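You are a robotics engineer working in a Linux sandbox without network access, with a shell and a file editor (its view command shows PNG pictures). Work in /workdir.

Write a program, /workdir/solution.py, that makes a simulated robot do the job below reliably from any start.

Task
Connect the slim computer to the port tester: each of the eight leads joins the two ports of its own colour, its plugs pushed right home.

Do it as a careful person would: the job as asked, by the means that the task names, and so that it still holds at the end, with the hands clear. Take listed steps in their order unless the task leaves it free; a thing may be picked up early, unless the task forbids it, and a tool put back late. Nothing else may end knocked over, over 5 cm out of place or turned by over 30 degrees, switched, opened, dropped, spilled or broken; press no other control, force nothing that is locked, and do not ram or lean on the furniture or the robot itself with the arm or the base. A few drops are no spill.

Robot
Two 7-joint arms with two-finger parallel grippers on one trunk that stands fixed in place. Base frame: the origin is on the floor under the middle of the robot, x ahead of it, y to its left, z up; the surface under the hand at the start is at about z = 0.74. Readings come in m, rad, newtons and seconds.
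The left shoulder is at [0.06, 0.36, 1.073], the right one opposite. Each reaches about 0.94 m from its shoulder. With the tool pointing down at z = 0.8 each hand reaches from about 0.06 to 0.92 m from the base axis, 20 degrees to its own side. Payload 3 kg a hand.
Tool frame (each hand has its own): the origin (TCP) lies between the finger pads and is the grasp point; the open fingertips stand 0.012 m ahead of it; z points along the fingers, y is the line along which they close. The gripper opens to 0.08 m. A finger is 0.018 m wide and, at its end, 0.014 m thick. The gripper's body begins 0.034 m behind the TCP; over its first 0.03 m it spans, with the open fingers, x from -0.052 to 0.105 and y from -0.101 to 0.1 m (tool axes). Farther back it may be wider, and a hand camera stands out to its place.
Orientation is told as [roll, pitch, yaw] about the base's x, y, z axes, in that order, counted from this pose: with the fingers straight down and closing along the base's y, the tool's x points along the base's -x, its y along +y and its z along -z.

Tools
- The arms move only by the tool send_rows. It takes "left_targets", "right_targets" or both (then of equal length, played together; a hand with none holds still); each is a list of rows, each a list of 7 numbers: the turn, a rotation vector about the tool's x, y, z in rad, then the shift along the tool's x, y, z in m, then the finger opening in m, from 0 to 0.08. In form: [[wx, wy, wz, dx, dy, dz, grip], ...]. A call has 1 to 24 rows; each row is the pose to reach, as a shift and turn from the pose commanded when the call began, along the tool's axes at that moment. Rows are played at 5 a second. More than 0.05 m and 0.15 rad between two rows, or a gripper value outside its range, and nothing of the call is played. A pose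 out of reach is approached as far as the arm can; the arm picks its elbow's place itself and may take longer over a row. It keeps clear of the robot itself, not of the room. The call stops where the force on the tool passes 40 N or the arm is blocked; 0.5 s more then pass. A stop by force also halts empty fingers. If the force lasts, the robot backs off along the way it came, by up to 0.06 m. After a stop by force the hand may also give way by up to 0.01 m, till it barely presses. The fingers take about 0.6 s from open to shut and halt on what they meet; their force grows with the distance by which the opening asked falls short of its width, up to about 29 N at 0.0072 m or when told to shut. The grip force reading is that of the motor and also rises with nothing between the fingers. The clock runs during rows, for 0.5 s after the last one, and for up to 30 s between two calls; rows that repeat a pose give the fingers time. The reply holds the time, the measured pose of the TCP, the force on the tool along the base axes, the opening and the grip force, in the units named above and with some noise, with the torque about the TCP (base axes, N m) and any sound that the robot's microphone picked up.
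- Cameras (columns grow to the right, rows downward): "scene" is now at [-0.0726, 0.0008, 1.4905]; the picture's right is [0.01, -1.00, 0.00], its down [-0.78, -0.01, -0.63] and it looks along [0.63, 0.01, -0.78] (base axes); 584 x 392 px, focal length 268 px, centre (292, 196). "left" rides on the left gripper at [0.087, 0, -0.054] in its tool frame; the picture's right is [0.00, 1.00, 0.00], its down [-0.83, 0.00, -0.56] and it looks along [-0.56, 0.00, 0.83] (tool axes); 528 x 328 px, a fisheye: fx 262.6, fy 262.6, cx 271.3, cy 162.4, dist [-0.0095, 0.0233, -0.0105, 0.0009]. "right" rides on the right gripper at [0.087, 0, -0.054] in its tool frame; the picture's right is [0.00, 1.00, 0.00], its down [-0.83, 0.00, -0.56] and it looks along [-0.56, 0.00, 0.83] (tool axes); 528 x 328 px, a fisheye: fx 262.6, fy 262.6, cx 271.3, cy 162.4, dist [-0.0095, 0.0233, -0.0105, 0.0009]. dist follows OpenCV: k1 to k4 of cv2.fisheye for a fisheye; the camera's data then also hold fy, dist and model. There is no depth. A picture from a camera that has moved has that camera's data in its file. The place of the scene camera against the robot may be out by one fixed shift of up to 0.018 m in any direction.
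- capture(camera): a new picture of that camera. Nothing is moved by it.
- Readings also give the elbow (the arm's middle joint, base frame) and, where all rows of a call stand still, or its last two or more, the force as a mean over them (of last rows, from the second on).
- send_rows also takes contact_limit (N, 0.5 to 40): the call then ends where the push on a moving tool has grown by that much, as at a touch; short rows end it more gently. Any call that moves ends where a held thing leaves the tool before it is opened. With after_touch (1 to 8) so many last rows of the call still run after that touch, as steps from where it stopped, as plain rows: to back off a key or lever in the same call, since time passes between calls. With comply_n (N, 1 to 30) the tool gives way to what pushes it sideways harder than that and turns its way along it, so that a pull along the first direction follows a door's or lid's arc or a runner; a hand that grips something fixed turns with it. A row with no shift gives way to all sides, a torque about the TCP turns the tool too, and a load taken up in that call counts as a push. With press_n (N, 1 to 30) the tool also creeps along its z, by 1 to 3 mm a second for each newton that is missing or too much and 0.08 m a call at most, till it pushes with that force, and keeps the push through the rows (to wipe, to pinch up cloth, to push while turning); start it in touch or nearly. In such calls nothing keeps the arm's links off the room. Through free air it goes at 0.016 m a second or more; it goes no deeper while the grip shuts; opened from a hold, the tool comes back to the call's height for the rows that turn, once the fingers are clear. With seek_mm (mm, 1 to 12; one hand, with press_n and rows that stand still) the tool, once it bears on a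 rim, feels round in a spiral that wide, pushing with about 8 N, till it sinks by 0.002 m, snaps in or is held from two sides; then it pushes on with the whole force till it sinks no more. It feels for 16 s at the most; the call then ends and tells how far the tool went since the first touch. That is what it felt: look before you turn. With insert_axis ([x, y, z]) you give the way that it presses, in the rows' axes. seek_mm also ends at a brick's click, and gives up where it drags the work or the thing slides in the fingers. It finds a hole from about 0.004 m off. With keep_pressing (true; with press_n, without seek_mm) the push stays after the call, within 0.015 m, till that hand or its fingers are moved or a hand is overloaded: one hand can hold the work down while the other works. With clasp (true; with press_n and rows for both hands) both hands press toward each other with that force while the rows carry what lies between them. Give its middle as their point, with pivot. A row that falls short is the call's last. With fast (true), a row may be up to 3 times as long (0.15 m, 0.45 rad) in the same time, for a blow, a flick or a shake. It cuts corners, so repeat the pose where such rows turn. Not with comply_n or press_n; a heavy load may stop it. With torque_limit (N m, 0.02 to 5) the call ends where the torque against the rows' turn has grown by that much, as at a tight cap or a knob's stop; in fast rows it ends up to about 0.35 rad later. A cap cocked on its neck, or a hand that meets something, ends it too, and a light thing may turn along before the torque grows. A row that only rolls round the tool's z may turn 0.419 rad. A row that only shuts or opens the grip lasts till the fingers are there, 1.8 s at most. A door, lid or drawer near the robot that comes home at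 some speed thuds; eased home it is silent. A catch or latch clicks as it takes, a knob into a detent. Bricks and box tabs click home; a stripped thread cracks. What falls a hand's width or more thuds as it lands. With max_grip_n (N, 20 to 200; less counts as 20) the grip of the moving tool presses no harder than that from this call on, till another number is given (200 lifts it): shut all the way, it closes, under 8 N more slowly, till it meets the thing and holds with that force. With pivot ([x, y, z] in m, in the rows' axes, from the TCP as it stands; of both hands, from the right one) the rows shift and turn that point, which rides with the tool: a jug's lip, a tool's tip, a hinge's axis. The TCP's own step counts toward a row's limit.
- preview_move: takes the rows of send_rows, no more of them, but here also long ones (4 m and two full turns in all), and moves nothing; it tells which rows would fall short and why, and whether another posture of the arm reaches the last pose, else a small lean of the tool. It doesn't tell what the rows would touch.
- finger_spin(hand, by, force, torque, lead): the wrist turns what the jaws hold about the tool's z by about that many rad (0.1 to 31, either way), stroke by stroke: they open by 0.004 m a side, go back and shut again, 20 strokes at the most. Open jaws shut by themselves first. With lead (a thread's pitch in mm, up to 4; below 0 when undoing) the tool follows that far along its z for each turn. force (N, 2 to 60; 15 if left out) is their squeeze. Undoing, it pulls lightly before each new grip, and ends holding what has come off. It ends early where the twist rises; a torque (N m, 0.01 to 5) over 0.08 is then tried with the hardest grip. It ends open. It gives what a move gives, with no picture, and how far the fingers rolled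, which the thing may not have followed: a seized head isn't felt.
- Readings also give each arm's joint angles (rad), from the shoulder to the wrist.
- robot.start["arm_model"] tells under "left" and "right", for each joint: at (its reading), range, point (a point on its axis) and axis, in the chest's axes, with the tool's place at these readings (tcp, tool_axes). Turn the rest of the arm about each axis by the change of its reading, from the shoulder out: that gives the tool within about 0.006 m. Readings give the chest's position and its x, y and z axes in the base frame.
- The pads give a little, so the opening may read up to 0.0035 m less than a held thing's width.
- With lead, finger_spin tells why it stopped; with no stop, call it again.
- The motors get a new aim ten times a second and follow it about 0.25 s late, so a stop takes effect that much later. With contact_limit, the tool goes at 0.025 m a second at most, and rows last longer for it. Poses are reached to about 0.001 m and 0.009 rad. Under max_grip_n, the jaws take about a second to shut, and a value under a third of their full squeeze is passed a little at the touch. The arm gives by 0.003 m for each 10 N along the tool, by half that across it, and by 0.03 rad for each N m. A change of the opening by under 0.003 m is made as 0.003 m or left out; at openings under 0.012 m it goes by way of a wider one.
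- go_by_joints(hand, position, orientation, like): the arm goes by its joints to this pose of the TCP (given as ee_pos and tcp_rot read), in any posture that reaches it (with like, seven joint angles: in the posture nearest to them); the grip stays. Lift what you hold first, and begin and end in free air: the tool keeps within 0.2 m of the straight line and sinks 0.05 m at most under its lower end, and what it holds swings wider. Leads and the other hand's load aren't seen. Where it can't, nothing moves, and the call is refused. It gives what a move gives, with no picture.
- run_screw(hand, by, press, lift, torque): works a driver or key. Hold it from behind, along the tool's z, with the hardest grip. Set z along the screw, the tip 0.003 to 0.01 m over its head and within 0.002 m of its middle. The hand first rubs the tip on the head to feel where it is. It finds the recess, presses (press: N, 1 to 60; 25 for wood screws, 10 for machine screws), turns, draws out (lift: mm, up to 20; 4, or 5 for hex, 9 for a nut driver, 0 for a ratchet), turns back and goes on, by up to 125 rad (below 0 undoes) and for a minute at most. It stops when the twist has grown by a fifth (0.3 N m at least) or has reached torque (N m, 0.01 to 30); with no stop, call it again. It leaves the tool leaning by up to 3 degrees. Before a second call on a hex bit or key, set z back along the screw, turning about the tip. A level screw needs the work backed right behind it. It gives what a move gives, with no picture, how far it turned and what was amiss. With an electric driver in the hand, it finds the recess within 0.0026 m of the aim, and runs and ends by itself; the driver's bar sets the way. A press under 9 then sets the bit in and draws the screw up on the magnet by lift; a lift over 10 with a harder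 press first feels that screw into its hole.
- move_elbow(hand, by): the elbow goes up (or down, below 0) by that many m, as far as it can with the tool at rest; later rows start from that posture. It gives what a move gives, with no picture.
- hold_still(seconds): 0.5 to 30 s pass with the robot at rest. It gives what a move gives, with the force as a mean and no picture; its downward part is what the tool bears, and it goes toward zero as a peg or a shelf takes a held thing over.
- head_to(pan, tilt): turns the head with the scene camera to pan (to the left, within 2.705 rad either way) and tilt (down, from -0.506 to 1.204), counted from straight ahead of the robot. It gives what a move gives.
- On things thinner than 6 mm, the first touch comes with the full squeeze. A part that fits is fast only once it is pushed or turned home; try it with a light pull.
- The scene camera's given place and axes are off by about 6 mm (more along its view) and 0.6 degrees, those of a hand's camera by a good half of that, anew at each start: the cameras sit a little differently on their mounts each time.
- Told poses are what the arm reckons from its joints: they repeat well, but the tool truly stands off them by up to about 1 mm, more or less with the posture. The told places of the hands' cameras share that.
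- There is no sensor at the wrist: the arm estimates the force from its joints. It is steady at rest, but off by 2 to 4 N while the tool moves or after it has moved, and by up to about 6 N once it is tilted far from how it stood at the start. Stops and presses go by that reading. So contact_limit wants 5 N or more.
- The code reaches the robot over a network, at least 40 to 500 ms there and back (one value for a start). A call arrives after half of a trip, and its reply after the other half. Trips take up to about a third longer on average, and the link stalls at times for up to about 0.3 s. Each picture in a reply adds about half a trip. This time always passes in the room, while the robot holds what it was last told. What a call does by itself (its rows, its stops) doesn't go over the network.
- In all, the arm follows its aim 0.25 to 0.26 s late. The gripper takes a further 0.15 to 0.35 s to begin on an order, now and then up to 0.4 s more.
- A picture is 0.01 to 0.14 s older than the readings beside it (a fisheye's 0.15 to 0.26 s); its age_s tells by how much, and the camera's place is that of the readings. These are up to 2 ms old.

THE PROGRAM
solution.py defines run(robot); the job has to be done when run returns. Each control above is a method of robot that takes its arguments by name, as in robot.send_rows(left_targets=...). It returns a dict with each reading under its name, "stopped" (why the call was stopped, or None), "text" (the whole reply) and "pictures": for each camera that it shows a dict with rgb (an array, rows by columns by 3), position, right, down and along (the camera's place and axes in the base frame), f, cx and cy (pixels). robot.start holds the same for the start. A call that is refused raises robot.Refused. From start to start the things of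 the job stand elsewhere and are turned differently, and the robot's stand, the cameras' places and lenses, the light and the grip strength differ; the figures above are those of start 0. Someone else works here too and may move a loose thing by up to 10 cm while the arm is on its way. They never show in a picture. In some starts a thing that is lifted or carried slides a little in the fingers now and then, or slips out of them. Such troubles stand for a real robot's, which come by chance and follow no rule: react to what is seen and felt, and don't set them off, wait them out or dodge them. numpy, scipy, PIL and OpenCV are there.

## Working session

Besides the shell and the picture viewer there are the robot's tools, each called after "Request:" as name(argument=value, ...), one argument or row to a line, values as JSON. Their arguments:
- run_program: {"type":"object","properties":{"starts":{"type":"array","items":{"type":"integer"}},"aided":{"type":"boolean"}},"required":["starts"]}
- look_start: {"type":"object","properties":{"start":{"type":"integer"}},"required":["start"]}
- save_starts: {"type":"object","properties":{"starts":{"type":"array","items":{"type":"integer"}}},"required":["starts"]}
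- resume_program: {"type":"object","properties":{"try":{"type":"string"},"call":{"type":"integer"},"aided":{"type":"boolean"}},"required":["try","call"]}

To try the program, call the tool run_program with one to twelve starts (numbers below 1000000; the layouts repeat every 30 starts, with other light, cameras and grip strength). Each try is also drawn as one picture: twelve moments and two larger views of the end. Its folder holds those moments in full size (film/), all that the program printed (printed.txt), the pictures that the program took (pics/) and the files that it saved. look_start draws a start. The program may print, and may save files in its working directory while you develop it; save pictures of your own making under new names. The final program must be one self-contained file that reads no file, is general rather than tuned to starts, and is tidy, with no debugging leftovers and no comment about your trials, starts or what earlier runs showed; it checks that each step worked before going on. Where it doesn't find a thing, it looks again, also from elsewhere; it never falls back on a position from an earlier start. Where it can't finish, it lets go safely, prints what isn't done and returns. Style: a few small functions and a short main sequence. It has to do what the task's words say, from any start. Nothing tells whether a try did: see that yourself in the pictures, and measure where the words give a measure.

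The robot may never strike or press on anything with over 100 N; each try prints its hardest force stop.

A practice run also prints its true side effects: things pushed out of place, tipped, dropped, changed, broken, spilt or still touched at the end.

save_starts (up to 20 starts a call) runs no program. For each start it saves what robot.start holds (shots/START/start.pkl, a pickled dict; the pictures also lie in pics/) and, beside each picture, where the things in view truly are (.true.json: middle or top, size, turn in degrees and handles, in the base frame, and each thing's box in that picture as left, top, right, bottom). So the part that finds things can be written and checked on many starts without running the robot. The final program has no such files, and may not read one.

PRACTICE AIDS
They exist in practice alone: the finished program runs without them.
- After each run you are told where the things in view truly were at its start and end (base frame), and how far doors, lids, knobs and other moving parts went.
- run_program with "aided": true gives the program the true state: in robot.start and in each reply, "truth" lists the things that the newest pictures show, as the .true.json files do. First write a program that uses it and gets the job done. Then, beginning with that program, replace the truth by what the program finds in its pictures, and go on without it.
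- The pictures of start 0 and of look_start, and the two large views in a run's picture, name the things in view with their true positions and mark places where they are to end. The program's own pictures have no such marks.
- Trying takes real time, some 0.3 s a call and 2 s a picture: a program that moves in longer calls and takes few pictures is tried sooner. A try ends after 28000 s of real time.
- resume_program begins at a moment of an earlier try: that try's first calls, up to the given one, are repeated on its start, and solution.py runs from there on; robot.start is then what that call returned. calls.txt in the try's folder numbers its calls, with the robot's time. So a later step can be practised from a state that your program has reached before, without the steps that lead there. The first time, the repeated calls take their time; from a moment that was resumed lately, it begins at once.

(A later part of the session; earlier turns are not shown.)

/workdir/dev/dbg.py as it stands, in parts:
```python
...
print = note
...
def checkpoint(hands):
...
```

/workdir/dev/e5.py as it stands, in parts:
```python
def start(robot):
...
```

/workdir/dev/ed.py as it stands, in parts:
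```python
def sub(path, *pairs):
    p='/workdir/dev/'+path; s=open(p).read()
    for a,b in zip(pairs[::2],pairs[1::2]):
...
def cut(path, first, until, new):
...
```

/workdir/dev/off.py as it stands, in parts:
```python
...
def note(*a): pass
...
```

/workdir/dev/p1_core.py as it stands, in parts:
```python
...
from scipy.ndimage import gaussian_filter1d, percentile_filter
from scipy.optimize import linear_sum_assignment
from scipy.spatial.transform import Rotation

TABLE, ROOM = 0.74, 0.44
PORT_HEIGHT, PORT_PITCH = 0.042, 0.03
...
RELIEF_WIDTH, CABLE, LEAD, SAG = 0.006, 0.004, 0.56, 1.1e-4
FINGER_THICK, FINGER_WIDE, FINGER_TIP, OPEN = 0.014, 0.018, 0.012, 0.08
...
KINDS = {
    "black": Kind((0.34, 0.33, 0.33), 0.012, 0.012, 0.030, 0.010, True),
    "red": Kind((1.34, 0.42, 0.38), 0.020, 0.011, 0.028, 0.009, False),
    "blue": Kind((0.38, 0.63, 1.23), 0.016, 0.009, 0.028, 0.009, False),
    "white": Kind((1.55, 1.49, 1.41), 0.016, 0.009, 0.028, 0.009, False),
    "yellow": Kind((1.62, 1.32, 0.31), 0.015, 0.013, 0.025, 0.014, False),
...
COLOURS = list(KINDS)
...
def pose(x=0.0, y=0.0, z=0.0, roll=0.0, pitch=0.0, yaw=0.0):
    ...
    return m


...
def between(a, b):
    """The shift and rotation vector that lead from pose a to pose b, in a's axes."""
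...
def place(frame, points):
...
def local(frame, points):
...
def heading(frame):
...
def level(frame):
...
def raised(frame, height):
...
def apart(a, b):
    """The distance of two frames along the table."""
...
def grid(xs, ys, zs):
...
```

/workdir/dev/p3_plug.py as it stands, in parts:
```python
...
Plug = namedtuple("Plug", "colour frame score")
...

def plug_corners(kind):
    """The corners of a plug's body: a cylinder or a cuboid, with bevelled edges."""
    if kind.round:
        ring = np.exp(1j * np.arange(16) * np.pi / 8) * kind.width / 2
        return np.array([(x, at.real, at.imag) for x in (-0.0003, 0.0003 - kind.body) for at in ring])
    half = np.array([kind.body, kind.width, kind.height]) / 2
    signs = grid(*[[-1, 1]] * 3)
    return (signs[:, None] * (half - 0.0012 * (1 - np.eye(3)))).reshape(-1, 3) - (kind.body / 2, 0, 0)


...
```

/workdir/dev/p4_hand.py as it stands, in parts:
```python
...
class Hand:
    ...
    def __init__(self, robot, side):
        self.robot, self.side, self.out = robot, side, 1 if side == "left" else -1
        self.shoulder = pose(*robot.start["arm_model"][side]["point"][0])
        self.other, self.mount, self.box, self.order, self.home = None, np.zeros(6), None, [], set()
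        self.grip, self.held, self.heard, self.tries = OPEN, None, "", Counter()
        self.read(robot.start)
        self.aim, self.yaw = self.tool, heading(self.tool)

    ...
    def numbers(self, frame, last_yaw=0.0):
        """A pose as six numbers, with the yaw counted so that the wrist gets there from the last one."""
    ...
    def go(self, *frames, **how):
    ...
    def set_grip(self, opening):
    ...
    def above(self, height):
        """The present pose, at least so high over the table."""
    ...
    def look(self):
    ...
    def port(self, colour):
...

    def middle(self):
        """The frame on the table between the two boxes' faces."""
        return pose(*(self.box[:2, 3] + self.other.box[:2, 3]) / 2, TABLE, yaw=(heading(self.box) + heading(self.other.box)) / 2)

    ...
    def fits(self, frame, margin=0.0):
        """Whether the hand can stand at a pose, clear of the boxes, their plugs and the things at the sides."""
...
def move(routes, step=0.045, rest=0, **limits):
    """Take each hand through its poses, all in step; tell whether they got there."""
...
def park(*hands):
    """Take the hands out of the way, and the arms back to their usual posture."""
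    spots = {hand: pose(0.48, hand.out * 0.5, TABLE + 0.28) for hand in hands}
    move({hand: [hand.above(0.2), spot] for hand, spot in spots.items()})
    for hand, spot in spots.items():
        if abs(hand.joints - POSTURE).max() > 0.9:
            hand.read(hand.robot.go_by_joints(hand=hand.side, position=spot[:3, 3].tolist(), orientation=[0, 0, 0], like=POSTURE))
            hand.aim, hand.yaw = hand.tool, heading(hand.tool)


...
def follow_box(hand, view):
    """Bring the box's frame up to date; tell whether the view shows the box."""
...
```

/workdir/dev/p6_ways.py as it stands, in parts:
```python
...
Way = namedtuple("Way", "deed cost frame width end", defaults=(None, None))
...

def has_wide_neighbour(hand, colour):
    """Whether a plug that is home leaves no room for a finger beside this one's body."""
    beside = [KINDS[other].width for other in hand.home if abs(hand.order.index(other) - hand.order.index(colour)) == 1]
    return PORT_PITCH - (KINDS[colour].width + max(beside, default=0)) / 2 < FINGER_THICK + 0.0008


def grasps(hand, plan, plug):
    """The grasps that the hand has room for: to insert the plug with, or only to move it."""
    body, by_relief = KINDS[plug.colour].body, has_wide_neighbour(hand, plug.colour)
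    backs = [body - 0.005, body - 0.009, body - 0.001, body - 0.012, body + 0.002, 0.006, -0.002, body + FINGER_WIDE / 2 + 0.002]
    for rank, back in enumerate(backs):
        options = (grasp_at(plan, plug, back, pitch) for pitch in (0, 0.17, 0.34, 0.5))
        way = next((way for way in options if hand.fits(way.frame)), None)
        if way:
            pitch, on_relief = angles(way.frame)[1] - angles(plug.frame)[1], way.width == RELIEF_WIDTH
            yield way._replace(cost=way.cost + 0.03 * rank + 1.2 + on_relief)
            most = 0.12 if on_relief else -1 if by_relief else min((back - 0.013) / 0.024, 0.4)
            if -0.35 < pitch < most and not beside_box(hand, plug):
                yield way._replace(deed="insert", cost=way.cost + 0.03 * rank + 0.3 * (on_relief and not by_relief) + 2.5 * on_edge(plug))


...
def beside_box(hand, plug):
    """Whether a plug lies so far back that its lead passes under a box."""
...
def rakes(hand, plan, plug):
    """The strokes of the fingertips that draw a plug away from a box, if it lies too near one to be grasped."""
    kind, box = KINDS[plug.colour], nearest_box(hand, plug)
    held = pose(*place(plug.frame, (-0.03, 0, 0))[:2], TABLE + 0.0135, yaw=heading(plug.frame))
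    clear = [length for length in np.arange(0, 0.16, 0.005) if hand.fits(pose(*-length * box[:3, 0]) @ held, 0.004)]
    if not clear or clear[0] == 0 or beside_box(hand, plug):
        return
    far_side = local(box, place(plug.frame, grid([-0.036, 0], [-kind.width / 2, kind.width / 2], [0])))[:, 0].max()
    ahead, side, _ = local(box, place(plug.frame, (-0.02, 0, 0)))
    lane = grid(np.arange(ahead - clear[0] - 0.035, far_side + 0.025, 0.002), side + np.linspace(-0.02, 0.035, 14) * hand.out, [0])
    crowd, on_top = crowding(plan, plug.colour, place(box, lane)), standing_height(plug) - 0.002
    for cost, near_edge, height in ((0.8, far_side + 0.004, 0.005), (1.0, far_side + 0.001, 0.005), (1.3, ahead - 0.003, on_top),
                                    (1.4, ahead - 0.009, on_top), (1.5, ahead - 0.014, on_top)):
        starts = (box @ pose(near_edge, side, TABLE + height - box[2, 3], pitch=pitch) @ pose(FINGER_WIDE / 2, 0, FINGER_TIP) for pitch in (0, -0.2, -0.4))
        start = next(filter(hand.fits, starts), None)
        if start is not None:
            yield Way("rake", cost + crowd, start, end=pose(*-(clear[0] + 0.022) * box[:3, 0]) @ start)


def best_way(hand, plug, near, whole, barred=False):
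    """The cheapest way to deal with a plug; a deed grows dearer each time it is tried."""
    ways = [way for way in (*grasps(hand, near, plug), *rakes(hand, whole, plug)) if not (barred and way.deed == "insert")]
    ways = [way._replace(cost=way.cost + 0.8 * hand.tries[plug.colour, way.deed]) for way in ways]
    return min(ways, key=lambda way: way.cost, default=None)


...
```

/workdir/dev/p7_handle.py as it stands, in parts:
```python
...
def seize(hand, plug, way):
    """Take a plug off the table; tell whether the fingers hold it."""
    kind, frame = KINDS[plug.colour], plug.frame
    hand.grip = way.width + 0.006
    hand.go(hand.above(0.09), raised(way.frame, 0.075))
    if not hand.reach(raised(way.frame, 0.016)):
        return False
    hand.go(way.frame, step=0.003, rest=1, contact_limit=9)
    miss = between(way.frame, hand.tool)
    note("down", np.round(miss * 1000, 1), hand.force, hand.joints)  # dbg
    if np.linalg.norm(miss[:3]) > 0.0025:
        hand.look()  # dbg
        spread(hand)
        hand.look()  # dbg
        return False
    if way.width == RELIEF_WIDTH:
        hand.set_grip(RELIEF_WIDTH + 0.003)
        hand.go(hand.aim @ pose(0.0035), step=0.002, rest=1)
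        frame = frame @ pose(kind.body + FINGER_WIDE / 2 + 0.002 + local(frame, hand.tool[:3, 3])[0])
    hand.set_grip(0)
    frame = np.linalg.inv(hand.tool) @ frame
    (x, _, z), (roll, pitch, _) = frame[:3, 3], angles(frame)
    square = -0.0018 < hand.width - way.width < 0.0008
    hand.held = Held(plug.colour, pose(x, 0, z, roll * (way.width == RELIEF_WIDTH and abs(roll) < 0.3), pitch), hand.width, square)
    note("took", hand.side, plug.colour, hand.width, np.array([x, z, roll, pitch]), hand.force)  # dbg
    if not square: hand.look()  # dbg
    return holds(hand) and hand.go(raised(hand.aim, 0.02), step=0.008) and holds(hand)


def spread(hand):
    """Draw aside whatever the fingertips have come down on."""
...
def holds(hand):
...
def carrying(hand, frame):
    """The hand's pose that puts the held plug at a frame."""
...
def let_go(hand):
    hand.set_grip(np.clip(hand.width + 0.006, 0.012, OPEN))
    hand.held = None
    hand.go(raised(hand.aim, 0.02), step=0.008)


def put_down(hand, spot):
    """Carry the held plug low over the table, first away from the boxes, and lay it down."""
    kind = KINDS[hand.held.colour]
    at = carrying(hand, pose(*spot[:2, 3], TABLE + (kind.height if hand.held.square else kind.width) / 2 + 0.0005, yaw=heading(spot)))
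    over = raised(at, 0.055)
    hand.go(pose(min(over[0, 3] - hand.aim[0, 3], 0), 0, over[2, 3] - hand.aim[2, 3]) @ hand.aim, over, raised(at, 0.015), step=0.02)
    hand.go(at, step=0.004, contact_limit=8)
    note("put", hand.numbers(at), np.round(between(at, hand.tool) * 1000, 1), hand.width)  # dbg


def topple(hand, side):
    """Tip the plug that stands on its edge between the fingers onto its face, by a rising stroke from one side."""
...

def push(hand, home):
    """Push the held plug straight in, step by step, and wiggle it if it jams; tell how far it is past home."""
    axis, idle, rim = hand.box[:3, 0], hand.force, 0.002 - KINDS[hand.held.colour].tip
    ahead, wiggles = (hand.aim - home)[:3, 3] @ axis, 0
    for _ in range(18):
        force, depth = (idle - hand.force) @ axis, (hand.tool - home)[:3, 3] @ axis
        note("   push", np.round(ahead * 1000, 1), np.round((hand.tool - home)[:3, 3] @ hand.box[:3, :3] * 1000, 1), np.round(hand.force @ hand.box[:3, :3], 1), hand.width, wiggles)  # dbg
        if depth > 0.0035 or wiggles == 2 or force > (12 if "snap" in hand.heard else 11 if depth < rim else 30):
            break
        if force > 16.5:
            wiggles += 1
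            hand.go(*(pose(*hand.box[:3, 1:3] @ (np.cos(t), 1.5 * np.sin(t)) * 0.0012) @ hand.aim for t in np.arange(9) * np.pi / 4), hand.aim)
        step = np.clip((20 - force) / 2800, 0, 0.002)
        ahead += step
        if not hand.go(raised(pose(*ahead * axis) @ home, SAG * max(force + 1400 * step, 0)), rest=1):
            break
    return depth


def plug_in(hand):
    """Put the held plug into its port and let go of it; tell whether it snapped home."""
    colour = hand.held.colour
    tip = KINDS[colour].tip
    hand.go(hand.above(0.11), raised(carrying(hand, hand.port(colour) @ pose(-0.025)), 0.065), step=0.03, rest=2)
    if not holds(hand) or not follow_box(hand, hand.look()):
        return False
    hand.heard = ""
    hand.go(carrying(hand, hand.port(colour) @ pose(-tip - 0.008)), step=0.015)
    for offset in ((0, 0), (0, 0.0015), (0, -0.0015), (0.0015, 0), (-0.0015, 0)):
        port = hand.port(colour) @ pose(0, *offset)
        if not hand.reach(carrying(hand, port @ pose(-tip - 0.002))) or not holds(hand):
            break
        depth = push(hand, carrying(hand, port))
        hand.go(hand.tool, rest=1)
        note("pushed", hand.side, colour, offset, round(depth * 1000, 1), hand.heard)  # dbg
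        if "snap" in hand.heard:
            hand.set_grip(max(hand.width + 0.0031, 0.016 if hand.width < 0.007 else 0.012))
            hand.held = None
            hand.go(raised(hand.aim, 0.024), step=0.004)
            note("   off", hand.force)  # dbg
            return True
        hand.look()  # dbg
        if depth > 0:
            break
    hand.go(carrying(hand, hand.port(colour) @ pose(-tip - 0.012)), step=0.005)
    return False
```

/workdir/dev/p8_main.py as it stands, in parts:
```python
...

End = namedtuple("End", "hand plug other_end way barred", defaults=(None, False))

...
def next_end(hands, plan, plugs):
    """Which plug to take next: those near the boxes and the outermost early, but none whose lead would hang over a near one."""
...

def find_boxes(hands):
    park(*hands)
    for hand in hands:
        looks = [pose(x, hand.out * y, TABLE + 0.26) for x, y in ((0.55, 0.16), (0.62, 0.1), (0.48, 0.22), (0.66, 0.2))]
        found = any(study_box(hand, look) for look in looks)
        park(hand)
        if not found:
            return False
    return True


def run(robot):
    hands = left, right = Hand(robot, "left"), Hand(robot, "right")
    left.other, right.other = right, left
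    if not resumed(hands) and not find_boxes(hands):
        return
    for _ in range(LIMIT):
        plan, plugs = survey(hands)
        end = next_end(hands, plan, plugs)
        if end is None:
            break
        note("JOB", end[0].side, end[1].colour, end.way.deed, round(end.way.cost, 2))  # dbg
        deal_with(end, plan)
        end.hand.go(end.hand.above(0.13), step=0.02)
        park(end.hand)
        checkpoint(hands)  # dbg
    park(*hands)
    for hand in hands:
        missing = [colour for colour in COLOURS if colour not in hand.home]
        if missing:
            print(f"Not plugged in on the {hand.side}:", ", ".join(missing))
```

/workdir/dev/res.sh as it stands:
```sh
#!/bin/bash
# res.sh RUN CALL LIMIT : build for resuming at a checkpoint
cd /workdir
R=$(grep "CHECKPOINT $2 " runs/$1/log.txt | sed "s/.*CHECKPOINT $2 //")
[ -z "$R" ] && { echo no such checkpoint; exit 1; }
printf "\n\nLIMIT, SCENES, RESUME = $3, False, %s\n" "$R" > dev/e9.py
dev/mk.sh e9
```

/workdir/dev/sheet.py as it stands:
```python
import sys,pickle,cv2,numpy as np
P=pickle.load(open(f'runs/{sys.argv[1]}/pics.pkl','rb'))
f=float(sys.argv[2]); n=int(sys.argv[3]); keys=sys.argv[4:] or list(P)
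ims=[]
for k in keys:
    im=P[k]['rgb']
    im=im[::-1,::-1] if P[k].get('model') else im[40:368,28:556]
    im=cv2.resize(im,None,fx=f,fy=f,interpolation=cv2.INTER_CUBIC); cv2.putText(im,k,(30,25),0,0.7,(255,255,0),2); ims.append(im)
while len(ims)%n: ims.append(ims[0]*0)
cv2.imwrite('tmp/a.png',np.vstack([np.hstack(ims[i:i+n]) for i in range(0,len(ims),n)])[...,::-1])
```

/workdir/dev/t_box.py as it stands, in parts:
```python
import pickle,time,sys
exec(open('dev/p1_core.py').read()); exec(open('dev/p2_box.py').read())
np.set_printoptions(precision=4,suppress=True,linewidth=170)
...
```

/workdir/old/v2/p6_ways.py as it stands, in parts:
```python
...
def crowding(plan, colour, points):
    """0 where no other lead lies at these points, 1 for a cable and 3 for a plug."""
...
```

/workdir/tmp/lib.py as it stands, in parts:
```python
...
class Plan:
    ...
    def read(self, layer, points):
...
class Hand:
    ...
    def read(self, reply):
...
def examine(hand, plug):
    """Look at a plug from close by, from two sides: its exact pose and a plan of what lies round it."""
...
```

Request:
resume_program(
  try="018_start60",
  call=430,
)

```text
start 60: the program ran to its end; ended at 807 s after 165 calls; force stops 1, the hardest at 40 N; side effects: pt yellow lead a is still touched; picture: runs/022_start60/film.png
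truly, at the start (base frame, m): black test lead middle [0.322, 0.001, 0.742]; black test plug middle [0.313, 0.305, 0.746], turned 2.0 degrees; black test plug middle [0.331, -0.302, 0.746], turned -178.0 degrees; red test lead middle [0.451, 0.037, 0.744]; red test plug middle [0.428, 0.338, 0.745], turned 5.0 degrees; red test plug middle [0.49, -0.262, 0.746], turned -165.0 degrees; blue test lead middle [0.522, 0.017, 0.742]; blue test plug middle [0.509, 0.319, 0.744], turned 3.0 degrees; blue test plug middle [0.536, -0.285, 0.744], turned -177.0 degrees; white test lead middle [0.349, 0.093, 0.742]; white test plug middle [0.346, 0.395, 0.744], turned 1.0 degrees; white test plug middle [0.352, -0.21, 0.744], turned -179.0 degrees; yellow test lead middle [0.463, -0.037, 0.743]; yellow test plug middle [0.453, 0.265, 0.746], turned 3.0 degrees; yellow test plug middle [0.471, -0.339, 0.746], turned -177.0 degrees; green test lead middle [0.572, 0.007, 0.742]
truly, at the end (base frame, m): black test lead middle [0.381, 0.041, 0.75]; black test plug middle [0.313, 0.292, 0.746], turned 1.0 degrees; black test plug middle [0.603, -0.047, 0.782], turned -96.0 degrees; red test lead middle [0.496, 0.046, 0.755]; red test plug middle [0.602, 0.26, 0.78], turned -94.0 degrees; red test plug middle [0.597, -0.107, 0.783], turned -95.0 degrees; blue test lead middle [0.534, 0.025, 0.759]; blue test plug middle [0.604, 0.229, 0.782], turned -93.0 degrees; blue test plug middle [0.607, -0.018, 0.782], turned -95.0 degrees; white test lead middle [0.422, 0.053, 0.751]; white test plug middle [0.347, 0.341, 0.744], turned 6.0 degrees; white test plug middle [0.591, -0.166, 0.782], turned -96.0 degrees; yellow test lead middle [0.498, 0.015, 0.756]; yellow test plug middle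 [0.509, 0.283, 0.767], turned 94.0 degrees; yellow test plug middle [0.603, -0.077, 0.782], turned -97.0 degrees; green test lead middle [0.525, -0.039, 0.753]
```

```bash
cd /workdir; grep -v "joints\|box \|took" runs/022_start60/log.txt | cut -c1-200; python3 - <<'EOF'
import re
ks=[]
for l in open('runs/022_start60/log.txt'):
    m=re.match(r'\[\d+ t=\d+ p(\d+)\] (pressed|rolled|tilted)',l)
    if m: ks+= [m[1]]+([str(int(m[1])+1)] if m[2]=='tilted' else [])
import os; os.system('python3 dev/sheet.py 022_start60 0.9 4 '+' '.join(ks))
EOF
```

```text
[12 t=604 p6] fit yellow 0.84 [0.4646 0.264  0.746 ] [1.5651 0.0569 1.6352] 0.2 [-1.5 -0. ]
[16 t=611 p6] down [-0.1  0.3  0.1  2.  -4.   1.8] [-0.8  0.2  0.3] [-1.585 -0.918  2.094  2.468  1.466  0.763  0.953]
[19 t=614 p7] METHOD P 1 width before 0.0125
[21 t=618 p7] put [ 0.4655  0.2501  0.7541 -0.     -0.004   1.6352] [ 0.6  0.4 -0.1  2.  -0.   1.8] 0.0125
[23 t=623 p7] pressed [-1.3  1.1  4.2]
[25 t=626 p8] rolled [0.1 1.2 0.4]
[32 t=632 p11] fit yellow 0.84 [0.4668 0.2694 0.7462] [1.5862 0.0421 1.646 ] 0.2 [-1.3 -0.2]
[35 t=638 p11] down [-0.5  0.2  0.3  4.   0.   0. ] [-0.4  0.9  1.4] [-1.627 -0.885  2.115  2.464  1.442  0.731  0.953]
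[38 t=641 p12] METHOD P -1 width before 0.0125
[40 t=644 p12] put [0.4679 0.2554 0.7544 0.     0.     1.646 ] [-0.3  0.2 -0.3  2.  -0.   0. ] 0.0125
[42 t=650 p12] pressed [-1.6  0.7  6.8]
[44 t=653 p13] rolled [-2.   0.1  0.8]
[51 t=658 p16] fit yellow 0.84 [0.465  0.2719 0.7459] [1.5739 0.0441 1.6185] 0.3 [-1.6 -0.5]
[54 t=664 p16] down [ 0.3  0.4 -0.1  4.   2.   2.5] [-1.2  0.7  0.4] [-1.662 -0.84   2.145  2.477  1.419  0.689  0.925]
[57 t=667 p17] METHOD P -1 width before 0.0125
[59 t=670 p17] put [ 0.4656  0.2579  0.754  -0.      0.002   1.6185] [ 0.1  0.6 -0.2  5.  -0.   2.5] 0.0125
[61 t=676 p17] pressed [-0.8  1.3  4.8]
[63 t=679 p18] rolled [-0.9  1.1  1. ]
[70 t=685 p21] fit yellow 0.83 [0.4619 0.2749 0.7452] [1.5694 0.0329 1.6043] 0.3 [-2.3 -1.5]
[73 t=691 p21] down [-0.2  0.2  0.3  2.   2.   1.7] [-1.1  0.   0.7] [-1.691 -0.796  2.173  2.489  1.4    0.644  0.904]
[76 t=694 p22] METHOD P 1 width before 0.0125
[78 t=697 p22] put [0.4623 0.2609 0.7544 0.     0.003  1.6043] [-0.   0.2 -0.2  2.  -1.   1.7] 0.0125
[80 t=702 p22] pressed [-2.4 -0.1  3.2]
[82 t=705 p23] rolled [-0.7  0.9  1. ]
[89 t=711 p26] fit yellow 0.84 [0.4637 0.277  0.7461] [1.5625 0.0428 1.5951] 0.3 [-1.4 -0.3]
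[92 t=717 p26] down [ 0.1  0.2  0.3  2.  -2.   3.9] [-1.3  0.5  0.9] [-1.759 -0.738  2.229  2.491  1.346  0.578  0.913]
[95 t=720 p27] METHOD B -1 width before 0.0125
[96 t=723 p27] tilted [-2.7  0.2  7.1] [  0.4   1.9   1.6 -22.   -1.6  -1.4]
[106 t=733 p31] fit yellow 0.84 [0.4548 0.2828 0.7456] [1.5586 0.0255 1.5992] 0.2 [-1.9 -1.3]
[109 t=739 p31] down [-0.2  0.2  0.1 -2.  -0.   4.8] [-0.6  0.9  1.3] [-1.792 -0.691  2.264  2.52   1.339  0.529  0.901]
[112 t=742 p32] METHOD B 1 width before 0.0125
[113 t=745 p32] tilted [-1.7  1.4  1.8] [ 0.   0.1  0.1  7.  -3.4  0.3]
[123 t=754 p36] fit yellow 0.83 [0.4699 0.2864 0.7464] [1.6141 0.0468 1.5601] 0.5 [-1.1  0.1]
[127 t=761 p36] down [-0.4 -0.5  0.5  3.  -0.  -0.1] [-1.6  0.1  0.8] [-1.616 -0.949  2.073  2.468  1.485  0.799  0.819]
[130 t=764 p37] METHOD B 1 width before 0.0125
[131 t=767 p37] tilted [-1.6 -0.2  1.4] [ 0.2 -0.5 -0.4  2.   2.1  2.2]
[141 t=776 p41] fit yellow 0.85 [0.5083 0.2873 0.746 ] [1.5863 0.0598 1.414 ] 3.0 [-1.5  0. ]
[144 t=782 p41] down [-0.6 -0.7  0.3 -0.   2.   2. ] [-0.5  0.7  1.1] [-1.672 -1.037  2.051  2.363  1.475  0.876  0.689]
[147 t=786 p42] METHOD B -1 width before 0.0125
[148 t=787 p42]    reply: stopped in row 7 (left hand): the force on the tool passed its limit at 40 N (the readings are from after the stop); the commanded pose is now the measured one
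[148 t=787 p42] tilted [-2.9  0.4 -0.4] [  -0.2    7.7    6.7 -440.    -5.6   -0.9]
[158 t=797 p46] fit yellow 0.83 [0.5102 0.2933 0.7462] [1.5719 0.0467 1.4717] 0.2 [-1.3 -0.1]
[162 t=804 p46] down [ 0.2 -0.7  0.6  2.   2.  -3.7] [-0.2  0.2  1.4] [-1.705 -1.012  2.065  2.36   1.452  0.853  0.735]
[165 t=807 p47] METHOD None 0 width before 0.0125
```

View /workdir/tmp/a.png

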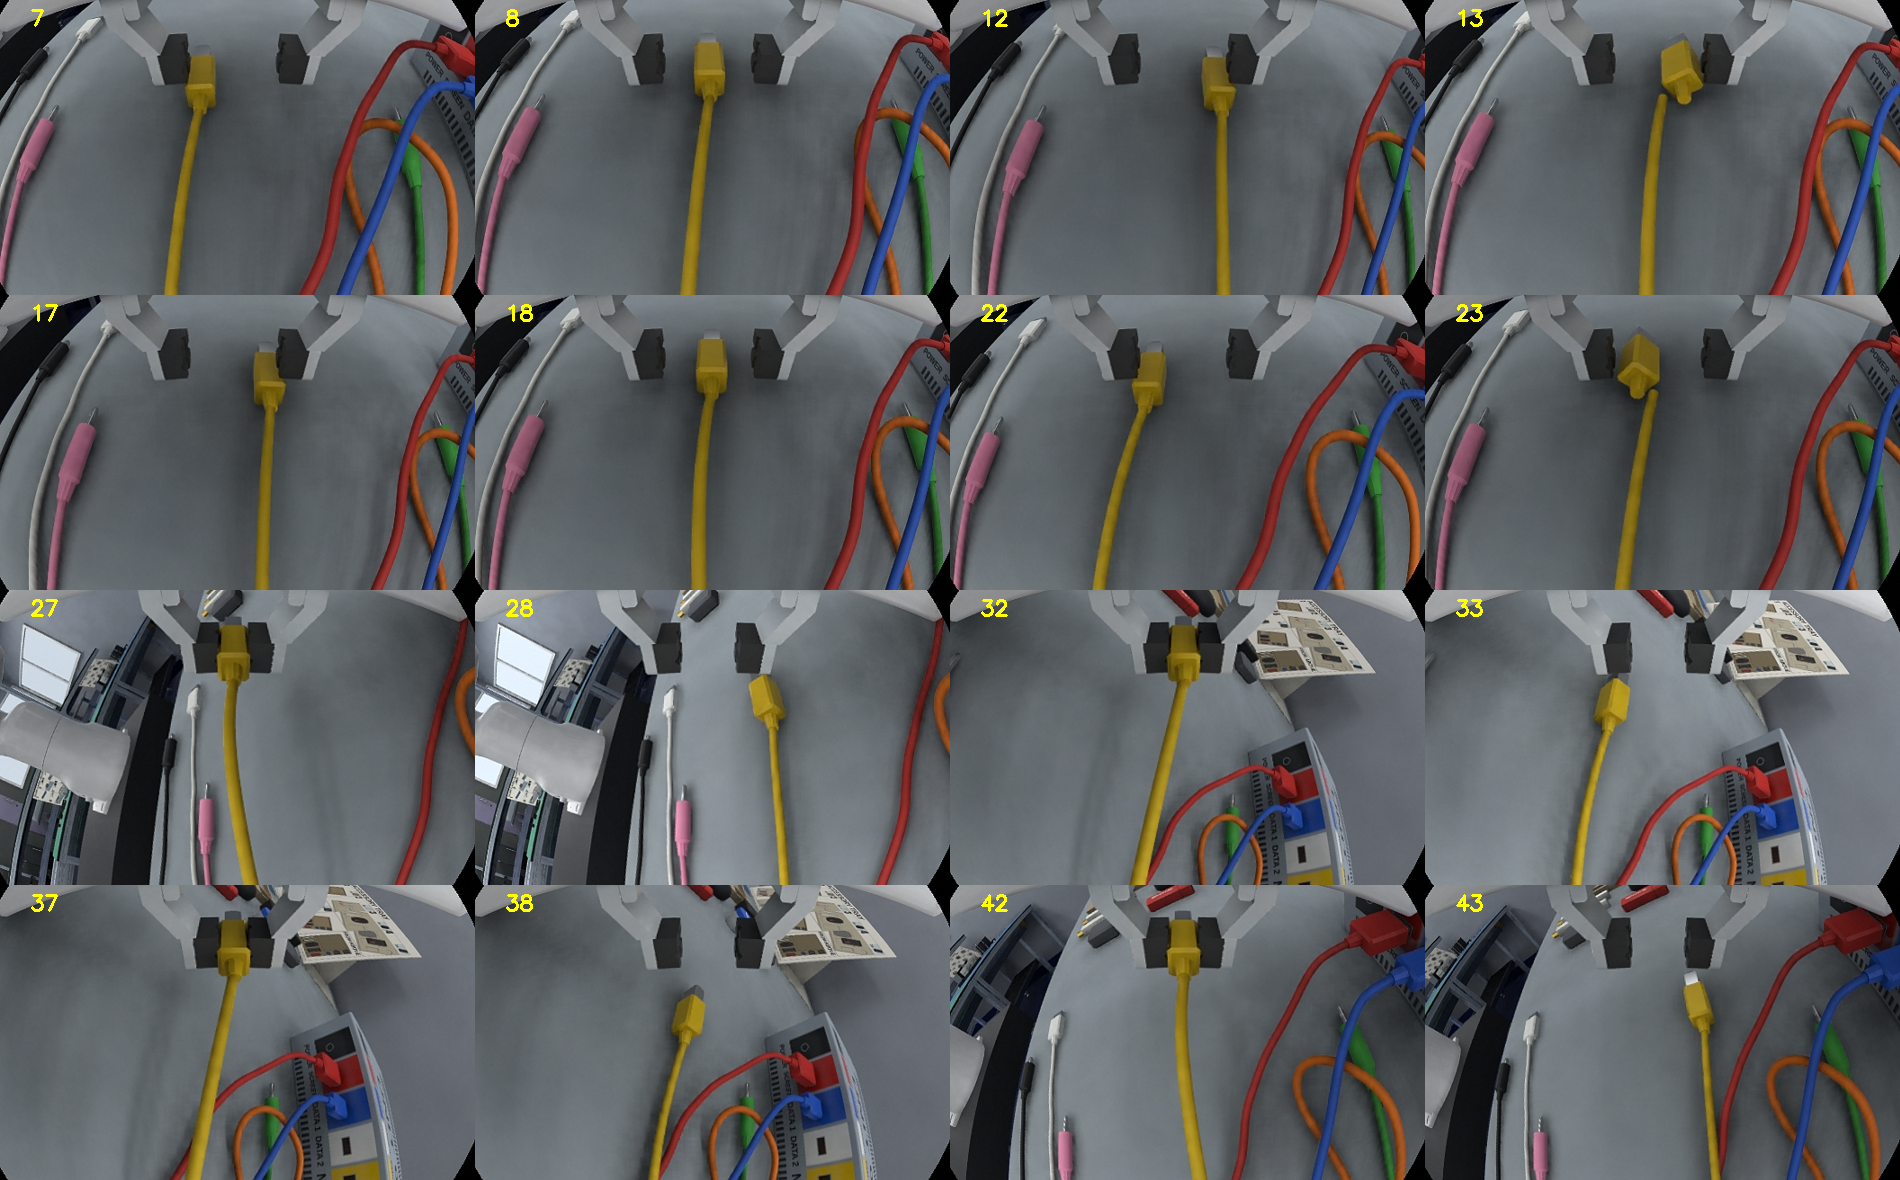

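```bash
cd /workdir; mkdir -p old/v3; cp dev/p[0-9]_*.py old/v3/; cat > tmp/edit.py <<'EOF'
import sys; sys.path.insert(0,'/workdir/dev')
from ed import *
print(open('/workdir/dev/ed.py').read())
EOF
python3 tmp/edit.py; cat dev/jobs.py
```

```text
def sub(path, *pairs):
    p='/workdir/dev/'+path; s=open(p).read()
    for a,b in zip(pairs[::2],pairs[1::2]):
        assert s.count(a)==1,(path,s.count(a),a[:60])
        s=s.replace(a,b)
    open(p,'w').write(s)
def cut(path, first, until, new):
    p='/workdir/dev/'+path; s=open(p).read()
    assert s.count(first)==1,(path,s.count(first),first)
    a=s.index(first); b=s.index(until,a+1) if until else len(s)
    open(p,'w').write(s[:a]+new+s[b:])

import sys,re
# one line per job
for run in sys.argv[1:]:
    print('==',run); cur=''
    for l in open(f'/workdir/runs/{run}/log.txt'):
        m=re.match(r'\[(\d+) t=\d+ p(\d+)\] (.*)',l)
        if not m: continue
        c,p,t=m.groups(); t=re.sub(r' +',' ',t).strip().replace('[ ','[').replace(' ]',']')
        if t.startswith('JOB'):
            if cur: print(cur)
            w=t.split(); cur=f'{c} p{p} {w[1][0].upper()}{w[2][:3]} {w[3]} {w[4]}:'
        elif t.startswith('fit'):
            w=t.split(); cur+=f' fit{w[2]}'
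            e=[float(x) for x in re.findall(r'-?[\d.]+',t[t.rindex('['):])]
            if max(e)>2.2: cur+=f' up{e}'
        elif t.startswith('WAY'):
            m=re.match(r"WAY \('(\w+)', (?:np.float64\()?([-\d.]+)\)?, ([\d.]+), array\(\[(.*)\]",t)
            if m:
                v=[float(x) for x in m[4].split(',')]; cur+=f' {m[1]}({m[2]} b{-v[0]*1000:.0f}'+(f' p{v[2]:.2f}' if abs(v[2])>.01 else '')+')'
            elif 'rake' in t: cur+=' rake'
            else: cur+=' NOWAY'
        elif t.startswith('down') or t.startswith('rake down'):
            z=float(re.findall(r'-?[\d.]+',t)[2]); cur+=f' dn{z}' if abs(z)>1 else ''
            if t.startswith('rake'): cur+=' len'+t.split()[-1]
        elif t.startswith('took'): cur+=f' w{float(t.split()[3])*1000:.1f}'
        elif t.startswith('pushed'):
            w=t.replace(', ',',').split(); cur+=f' {"OK" if "snap" in t else "x"}{w[4]}'
        elif t.startswith('push '):
            if t.endswith(' 1') and not cur.endswith('~'): cur+=' ~'
        elif t.startswith('put'): cur+=' put'
        elif t.startswith('reply'):
            if 'heard: snap' not in t or '|' in t: cur+=' <'+re.sub(r'the commanded pose.*','',t[7:]).replace('heard: ','')[:70]+'>'
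        elif t.startswith('box'):
            v=[float(x) for x in re.findall(r'-?[\d.]+',t[t.index('['):t.index(']')])]
            if max(map(abs,v[:3]))>1.5 or abs(v[5])>15 or int(t.split()[2])<90: cur+=f' BOX{t.split()[1][0]}{t.split()[2]}{[v[0],v[1],v[2],v[5]]}'
        elif t.startswith('end') :
            if 'NO WAY' in t: cur+=' noway:'+t.split()[2][0].upper()+t.split()[1][:3]
        elif t.startswith(('CHECK','joints')): pass
        elif t.startswith('off'):
            v=[abs(float(x)) for x in re.findall(r'-?[\d.]+',t)]; cur+=' '+t if max(v)>4 else ''
        else:
            if cur: print(cur); cur=''
            print('  ',c,t[:150])
    if cur: print(cur)
```

```bash
cd /workdir; cat > tmp/edit.py <<'EOF'
import sys; sys.path.insert(0,'/workdir/dev')
from ed import *
sub('p1_core.py', '''from scipy.optimize import linear_sum_assignment
''', '''from scipy.optimize import linear_sum_assignment
from scipy.sparse.csgraph import dijkstra
from scipy.spatial import cKDTree
''')
sub('p3_plug.py', '''def plug_corners(kind):''', '''def trace(plan, colour, start):
    """Points on a lead's cable, and how far along it each lies from a start."""
    like, thick = (layer[..., COLOURS.index(colour)] for layer in (plan.like, plan.thick))
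    thin = (cv2.blur(like, (3, 3)) > 0.3) & (cv2.dilate(thick, np.ones((5, 5))) < 0.3)
    points = np.vstack([start[:3, 3], plan.points[::3, ::3][thin[::3, ::3]]])
    tree = cKDTree(points[:, :2])
    along = dijkstra(tree.sparse_distance_matrix(tree, 0.03, output_type="coo_matrix").tocsr(), indices=0)
    return points[np.isfinite(along)], along[np.isfinite(along)]


def plug_corners(kind):''')
sub('p4_hand.py', '''self.grip, self.held, self.heard, self.tries = OPEN, None, "", Counter()''',
 '''self.grip, self.held, self.heard, self.tries, self.lies = OPEN, None, "", Counter(), {}''',
 '''    def middle(self):''', '''    def lead_end(self, colour):
        """Where the cable of a lead ends on this hand's side, as last known."""
        if self.held:
            return self.aim @ pose(-0.02)
        if colour in self.home:
            return self.port(colour) @ pose(-0.06)
        return self.lies.get(colour, self.box @ pose(-0.2)) @ pose(-0.04)

    def middle(self):''')
sub('p6_ways.py', '''def has_wide_neighbour''', '''def overhung(hand, frame):
    """Whether the cables of plugs that are home may hang over a place."""
    offsets = [local(owner.port(colour), frame[:3, 3]) * (1, owner.out, 1) for owner in (hand, hand.other) for colour in owner.home]
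    return any(ahead > -0.1 and -0.12 < outward < 0.04 for ahead, outward, _ in offsets)


def has_wide_neighbour''',
'''            pitch, on_relief = angles''', '''            way = way._replace(cost=way.cost * (1 + 2 * overhung(hand, way.frame)))
            pitch, on_relief = angles''',
'''yield Way("rake", cost + crowd, start''', '''yield Way("rake", cost + crowd + 6 * overhung(hand, held), start''')
cut('p6_ways.py', 'def best_way', None, '''def tugs(hand, plan, plug):
    """The grasps of a plug's cable that draw the plug out into the open."""
    points, along = trace(plan, plug.colour, plug.frame @ pose(-0.04))
    spots = place(hand.middle(), grid(np.arange(-0.28, -0.13, 0.02), hand.out * np.arange(-0.1, 0.35, 0.02), [0]))
    toward = plug.frame[:3, 3] - spots
    span = np.linalg.norm(spots - hand.other.lead_end(plug.colour)[:3, 3], axis=1)
    for length in np.arange(0.02, min(along.max() - 0.03, 0.25), 0.015):
        ahead, behind = (points[np.argsort(abs(along - length - side))[:5]].mean(0) for side in (-0.008, 0.008))
        frame = pose(*(ahead + behind)[:2] / 2, TABLE + FINGER_TIP + 0.001, yaw=np.arctan2(*(ahead - behind)[1::-1]))
        share = ((length + 0.04) / np.linalg.norm(toward, axis=1, keepdims=True)).clip(0, 1)
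        lands = local(hand.middle(), spots + share * toward)
        misplaced = abs(lands[:, 0] + 0.2) + 0.2 * abs(hand.out * lands[:, 1] - 0.27) + 9 * (span + length - min(along.max(), LEAD - 0.03)).clip(0)
        best = misplaced.argmin()
        footprint = place(frame, grid(np.linspace(-0.011, 0.011, 12), np.linspace(-0.026, 0.026, 27), [0]))
        if hand.fits(frame, 0.003) and np.linalg.norm(points - frame[:3, 3], axis=1).min() < 0.008 and misplaced[best] < 0.25:
            end = pose(*spots[best, :2], TABLE + 0.025, yaw=np.arctan2(*toward[best, 1::-1]))
            yield Way("tug", 2.5 + 12 * misplaced[best] + 2 * crowding(plan, plug.colour, footprint), frame, CABLE, end)


def cheapest(hand, plug, ways, barred):
    """The best of the ways to deal with a plug; a deed grows dearer each time it is tried."""
    ways = [way._replace(cost=way.cost + 0.8 * hand.tries[plug.colour, way.deed]) for way in ways]
    return min((way for way in ways if not (barred and way.deed == "insert")), key=lambda way: way.cost, default=None)


def free_spot(hand, plan, colour):
    """A place on the table where a plug has room round it, can be grasped and keeps its lead nearly straight."""
    spots = place(hand.middle(), grid(np.arange(-0.29, -0.035, 0.005), hand.out * np.arange(0.1, 0.4, 0.01), [0]))
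    facing = pose(yaw=heading(hand.middle()) + hand.out * np.pi / 2)
    worth = -0.05 * np.linalg.norm(spots - hand.aim[:3, 3], axis=1)
    for layer, enough, length in ((plan.like, 0.03, 0.04), (plan.thick, 0.04, 0.04), (plan.thick, 0.015, 0.14)):
        taken = (np.delete(layer, COLOURS.index(colour), -1).max(-1) > 0.4) | (plan.seen == 0)
        room = cv2.distanceTransform(np.uint8(~taken), cv2.DIST_L2, 3) * plan.step
        worth += plan.read(room, spots[:, None] + place(facing, grid(-np.arange(0, length + 0.01, 0.02), [0], [0]))).min(1).clip(0, enough)
    span = np.linalg.norm(place(facing, (-0.04, 0, 0)) + spots - hand.other.lead_end(colour)[:3, 3], axis=1)
    slack = LEAD - 0.08 if hand.other.held or colour in hand.other.home else LEAD - 0.02
    worth -= 0.5 * (span - slack).clip(0) + 0.15 * (slack - 0.03 - span).clip(0)
    spots = [pose(*spot) @ facing for spot in spots[np.argsort(-worth)[:600]]]
    return next((spot for spot in spots if hand.fits(spot @ pose(-0.035, 0, 0.013), 0.012)), spots[0])
''')
sub('p7_handle.py', '''"""Take a plug off the table; tell whether the fingers hold it."""''', '''"""Come down on a plug and shut the fingers; tell whether they hold it."""''',
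'''        spread(hand)
        hand.look()  # dbg
''', '''        if plug.colour not in hand.home:
            spread(hand)
        hand.look()  # dbg
''',
'''    return holds(hand) and hand.go(raised(hand.aim, 0.02), step=0.008) and holds(hand)''', '''    return holds(hand)''',
'''    hand.go(at, step=0.004, contact_limit=8)
''', '''    hand.go(at, step=0.004, contact_limit=8)
    hand.lies[hand.held.colour] = spot
''',
'''def push(hand, home):''', '''def tug(hand, way):
    hand.grip = 0.018
    if hand.go(hand.above(0.11), raised(way.frame, 0.09), raised(way.frame, 0.02), step=0.03):
        hand.go(way.frame, step=0.003, rest=1, contact_limit=9)
        hand.set_grip(0)
        note("tug", hand.width, np.round(between(way.frame, hand.tool) * 1000, 1), hand.numbers(way.frame), hand.numbers(way.end))  # dbg
        hand.look()  # dbg
        if hand.width > 0.0015:
            hand.go(raised(hand.aim, 0.012), way.end, step=0.005, contact_limit=8)
        hand.look()  # dbg


def unplug(hand, colour):
    """Take a plug by its strain relief and draw it out of its port."""
    way = Way("move", 0, hand.port(colour) @ pose(-KINDS[colour].body - FINGER_WIDE / 2 - 0.003, 0, 0.008), RELIEF_WIDTH)
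    if seize(hand, Plug(colour, hand.port(colour), 1), way):
        hand.go(hand.aim @ pose(-0.025), step=0.004)
        hand.home.remove(colour)
        note("unplugged", hand.side, colour)  # dbg


def gather(hands):
    """Carry the held plugs together to where they wait in front of their boxes."""
    waits = {hand: carrying(hand, hand.middle() @ pose(-0.13, hand.out * 0.22, 0.09, yaw=hand.out * 0.6)) for hand in hands}
    return move({hand: [pose(*0.2 * (wait - hand.aim)[:2, 3]) @ hand.above(0.09), wait] for hand, wait in waits.items()}, step=0.025)


def push(hand, home):''',
'''    hand.go(hand.above(0.11), raised(carrying(hand, hand.port(colour) @ pose(-0.025)), 0.065), step=0.03, rest=2)
    if not holds(hand) or not follow_box(hand, hand.look()):
        return False
''', '''    hover = raised(carrying(hand, hand.port(colour) @ pose(-0.025)), 0.065)
    if not (holds(hand) and hand.go(hover, step=0.03, rest=2) and holds(hand) and follow_box(hand, hand.look())):
        return False
''',
'''            hand.held = None
            hand.go(raised(hand.aim, 0.024), step=0.004)
''', '''            hand.held = None
            hand.home.add(colour)
            hand.go(raised(hand.aim, 0.024), step=0.004)
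''')
cut('p8_main.py', 'End = namedtuple', 'def find_boxes', '''End = namedtuple("End", "hand plug way")


def loose_plugs(hands, plan, plugs, colour):
    """Each hand's loose plug of a lead. One that isn't seen is taken to be where its cable goes out of sight."""
    free = [hand for hand in hands if colour not in hand.home]
    seen = sorted([plug for plug in plugs if plug.colour == colour][:len(free)], key=lambda plug: -plug.frame[1, 3])
    if len(seen) < len(free) and seen and local(hands[0].middle(), seen[0].frame[:3, 3])[1] < 0:
        free.reverse()
    found = dict(zip(free, seen))
    for hand in free:
        if hand not in found:
            points, along = trace(plan, colour, hand.other.lead_end(colour))
            found[hand] = Plug(colour, pose(*points[along.argmax()], yaw=heading(hand.box) + hand.out * np.pi / 2) @ pose(0.04), 0)
        hand.lies[colour] = found[hand].frame
    return found


def loose_ends(hands, plan, plugs):
    """The loose plugs that a hand can get at, each with the best way."""
    for colour in COLOURS:
        found = loose_plugs(hands, plan, plugs, colour)
        cramped = len(found) == 2 and apart(*(plug.frame for plug in found.values())) < 0.42
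        for hand, plug in found.items():
            ways = [*grasps(hand, plan, plug), *rakes(hand, plan, plug)] if plug.score else []
            way = cheapest(hand, plug, [*ways, *tugs(hand, plan, plug)], cramped)
            note("  end", colour, hand.side, round(plug.score, 2), np.round([*local(hand.middle(), plug.frame[:3, 3])[:2], heading(plug.frame)], 3), *((way.deed, round(way.cost, 2)) if way else ["NO WAY"]))  # dbg
            if way:
                yield End(hand, plug, way)


def job_cost(job, ends):
    """Easy jobs, those near the boxes and the outermost come early, but no lead that would hang over a near plug."""
    middle = job[0].hand.middle()
    ahead, aside, _ = local(middle, [end.plug.frame[:3, 3] for end in job]).T
    cost = max(end.way.cost + 4 * max(1.1 - end.plug.score, 0) for end in job) - 5 * beside_box(job[0].hand, job[0].plug)
    cost -= 4 * abs(aside).mean() + 3 * ahead.max() + 1.2 * (ahead.max() > -0.145)
    colour = job[0].plug.colour
    covered = [end.way.deed for end in ends if end.plug.colour != colour and local(middle, end.plug.frame[:3, 3])[0] > -0.145
               and end.hand.out * local(end.hand.port(colour), end.plug.frame[:3, 3])[1] < 0.07 and colour not in end.hand.home]
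    return cost + (job[0].way.deed == "insert") * max((0.7 if deed == "insert" else 3 for deed in covered), default=0)


def next_job(hands, plan, plugs):
    """The ends to take next: all the loose ends of one lead, or one end that has to be freed first."""
    ends = list(loose_ends(hands, plan, plugs))
    jobs = [[end] for end in ends if end.way.deed != "insert"]
    for colour in COLOURS:
        ready = [end for end in ends if end.plug.colour == colour and end.way.deed == "insert"]
        if ready and len(ready) == sum(colour not in hand.home for hand in hands):
            jobs.append(sorted(ready, key=lambda end: -end.way.cost))
    return min(jobs, key=lambda job: job_cost(job, ends), default=None)


def take_up(end, plan):
    """Look closely at a plug and lift it, or draw it into the open; tell whether it is held fit to be inserted."""
    hand, plug, way = end
    note("JOB", hand.side, plug.colour, way.deed, round(way.cost, 2))  # dbg
    if way.deed != "tug":
        plug, near = examine(hand, plug)
        way = plug and cheapest(hand, plug, [*grasps(hand, near, plug), *rakes(hand, plan, plug)], way.deed != "insert")
        note("WAY", way and (way.deed, round(way.cost, 2), way.width, np.round(between(level(plug.frame), way.frame)[[0, 2, 4]], 4)))  # dbg
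    hand.tries.update((end.plug.colour, deed) for deed in ([way.deed] if way else ["insert", "move", "rake"]))
    if way and way.deed in ("rake", "tug"):
        (rake if way.deed == "rake" else tug)(hand, way)
    elif way and seize(hand, plug, way):
        return hand.go(raised(hand.aim, 0.03), step=0.008) and holds(hand) and way.deed == "insert" and hand.held.square
    return False


def lay_aside(hand, plan):
    """Empty a hand. A plug that its cable keeps turning on edge is relieved by drawing out the other end."""
    if holds(hand):
        colour, askew = hand.held.colour, not hand.held.square and not KINDS[hand.held.colour].round and hand.held.width > 0.0075
        hand.tries[colour, "turn"] += askew
        if askew and hand.tries[colour, "turn"] % 2 == 0 and colour in hand.other.home and gather([hand]):
            unplug(hand.other, colour)
            lay_aside(hand.other, plan)
        put_down(hand, free_spot(hand, plan, colour))
        if askew:
            topple(hand, (-1) ** hand.tries[colour, "turn"])
    let_go(hand)
    park(hand)


def do_job(job, plan):
    hands = [end.hand for end in job]
    park(hands[0].other)
    if all(take_up(end, plan) for end in job) and gather(hands):
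        while hands and plug_in(hands[0]):
            park(hands.pop(0))
    for hand in hands:
        lay_aside(hand, plan)


''')
cut('p8_main.py', '        end = next_end(hands', '        checkpoint(hands)', '''        job = next_job(hands, plan, plugs)
        if job is None:
            break
        do_job(job, plan)
''')
sub('p4_hand.py', '''    move({hand: [hand.above(0.2), spot] for hand, spot in spots.items()})
''', '''    move({hand: [hand.above(0.2), spot] for hand, spot in spots.items()}, step=0.04)
''')
EOF
python3 tmp/edit.py && dev/res.sh 018_start60 430 9 && echo ok
```

```text
ok
```

Request:
resume_program(
  try="018_start60",
  call=430,
)

```text
start 60: the program ran to its end; ended at 1086 s after 291 calls; force stops 0; side effects: none; picture: runs/023_start60/film.png
truly, at the start (base frame, m): black test lead middle [0.322, 0.001, 0.742]; black test plug middle [0.313, 0.305, 0.746], turned 2.0 degrees; black test plug middle [0.331, -0.302, 0.746], turned -178.0 degrees; red test lead middle [0.451, 0.037, 0.744]; red test plug middle [0.428, 0.338, 0.745], turned 5.0 degrees; red test plug middle [0.49, -0.262, 0.746], turned -165.0 degrees; blue test lead middle [0.522, 0.017, 0.742]; blue test plug middle [0.509, 0.319, 0.744], turned 3.0 degrees; blue test plug middle [0.536, -0.285, 0.744], turned -177.0 degrees; white test lead middle [0.349, 0.093, 0.742]; white test plug middle [0.346, 0.395, 0.744], turned 1.0 degrees; white test plug middle [0.352, -0.21, 0.744], turned -179.0 degrees; yellow test lead middle [0.463, -0.037, 0.743]; yellow test plug middle [0.453, 0.265, 0.746], turned 3.0 degrees; yellow test plug middle [0.471, -0.339, 0.746], turned -177.0 degrees; green test lead middle [0.572, 0.007,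 0.742]
truly, at the end (base frame, m): black test lead middle [0.417, -0.032, 0.758]; black test plug middle [0.327, 0.203, 0.746], turned 10.0 degrees; black test plug middle [0.603, -0.047, 0.782], turned -95.0 degrees; red test lead middle [0.505, 0.038, 0.757]; red test plug middle [0.605, 0.259, 0.782], turned -91.0 degrees; red test plug middle [0.597, -0.107, 0.782], turned -94.0 degrees; blue test lead middle [0.495, -0.002, 0.758]; blue test plug middle [0.604, 0.229, 0.782], turned -93.0 degrees; blue test plug middle [0.361, -0.2, 0.75], turned 164.0 degrees; white test lead middle [0.42, 0.037, 0.753]; white test plug middle [0.349, 0.325, 0.744], turned 8.0 degrees; white test plug middle [0.591, -0.167, 0.782], turned -95.0 degrees; yellow test lead middle [0.479, 0.053, 0.749]; yellow test plug middle [0.504, 0.347, 0.746], turned -4.0 degrees; yellow test plug middle [0.411, -0.189, 0.753], turned 123.0 degrees; green test lead middle [0.519, -0.039, 0.752]
```

```bash
cd /workdir; python3 dev/jobs.py 023_start60;  python3 dev/plans.py 023_start60 sh 0.8 3
```

```text
== 023_start60
7 p4 Lyel insert 0.0: fit0.84 move(1.2 b20) w12.5 put
33 p12 Lpin insert 1.0: fit0.78 insert(1.0 b21) w8.8 OK0.4
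69 p19 Rora insert 0.0: fit0.82 insert(0.18 b25) w8.6 OK1.1
109 p26 Lyel insert 0.0: fit0.86 move(2.0 b20) w12.5 w6.0 <pop>
   127 unplugged right yellow
 <pop> put put
   146 EMPTY? right blue 0.0
147 p34 Ryel insert 0.21: fit0.83 up[1.2, 6.7] move(1.2 b20) w12.5 <stopped in row 4 (right hand): the force on the tool changed by as muc> put
175 p42 Ryel insert 0.21: fit0.8 move(2.44 b27) w12.5 put
205 p50 Ryel insert 0.21: fit0.86 insert(2.71 b36) w6.0
217 p52 Lyel insert 0.0: fit0.84 insert(2.5 b20) w12.5 put put
249 p60 Rblu insert 3.0: fit0.47 up[3.7, 6.2] move(3.8 b39) dn2.1 <stopped in row 3 (right hand): the held thing left the tool; > w5.7 put
274 p66 Rblu insert 0.0: fit0.61 up[2.8, 15.5] move(2.0 b20) w15.3 <stopped in row 4 (right hand): the force on the tool changed by as muc> put
   291 Not plugged in on the left: black, white, yellow, green
   291 Not plugged in on the right: blue, yellow
```

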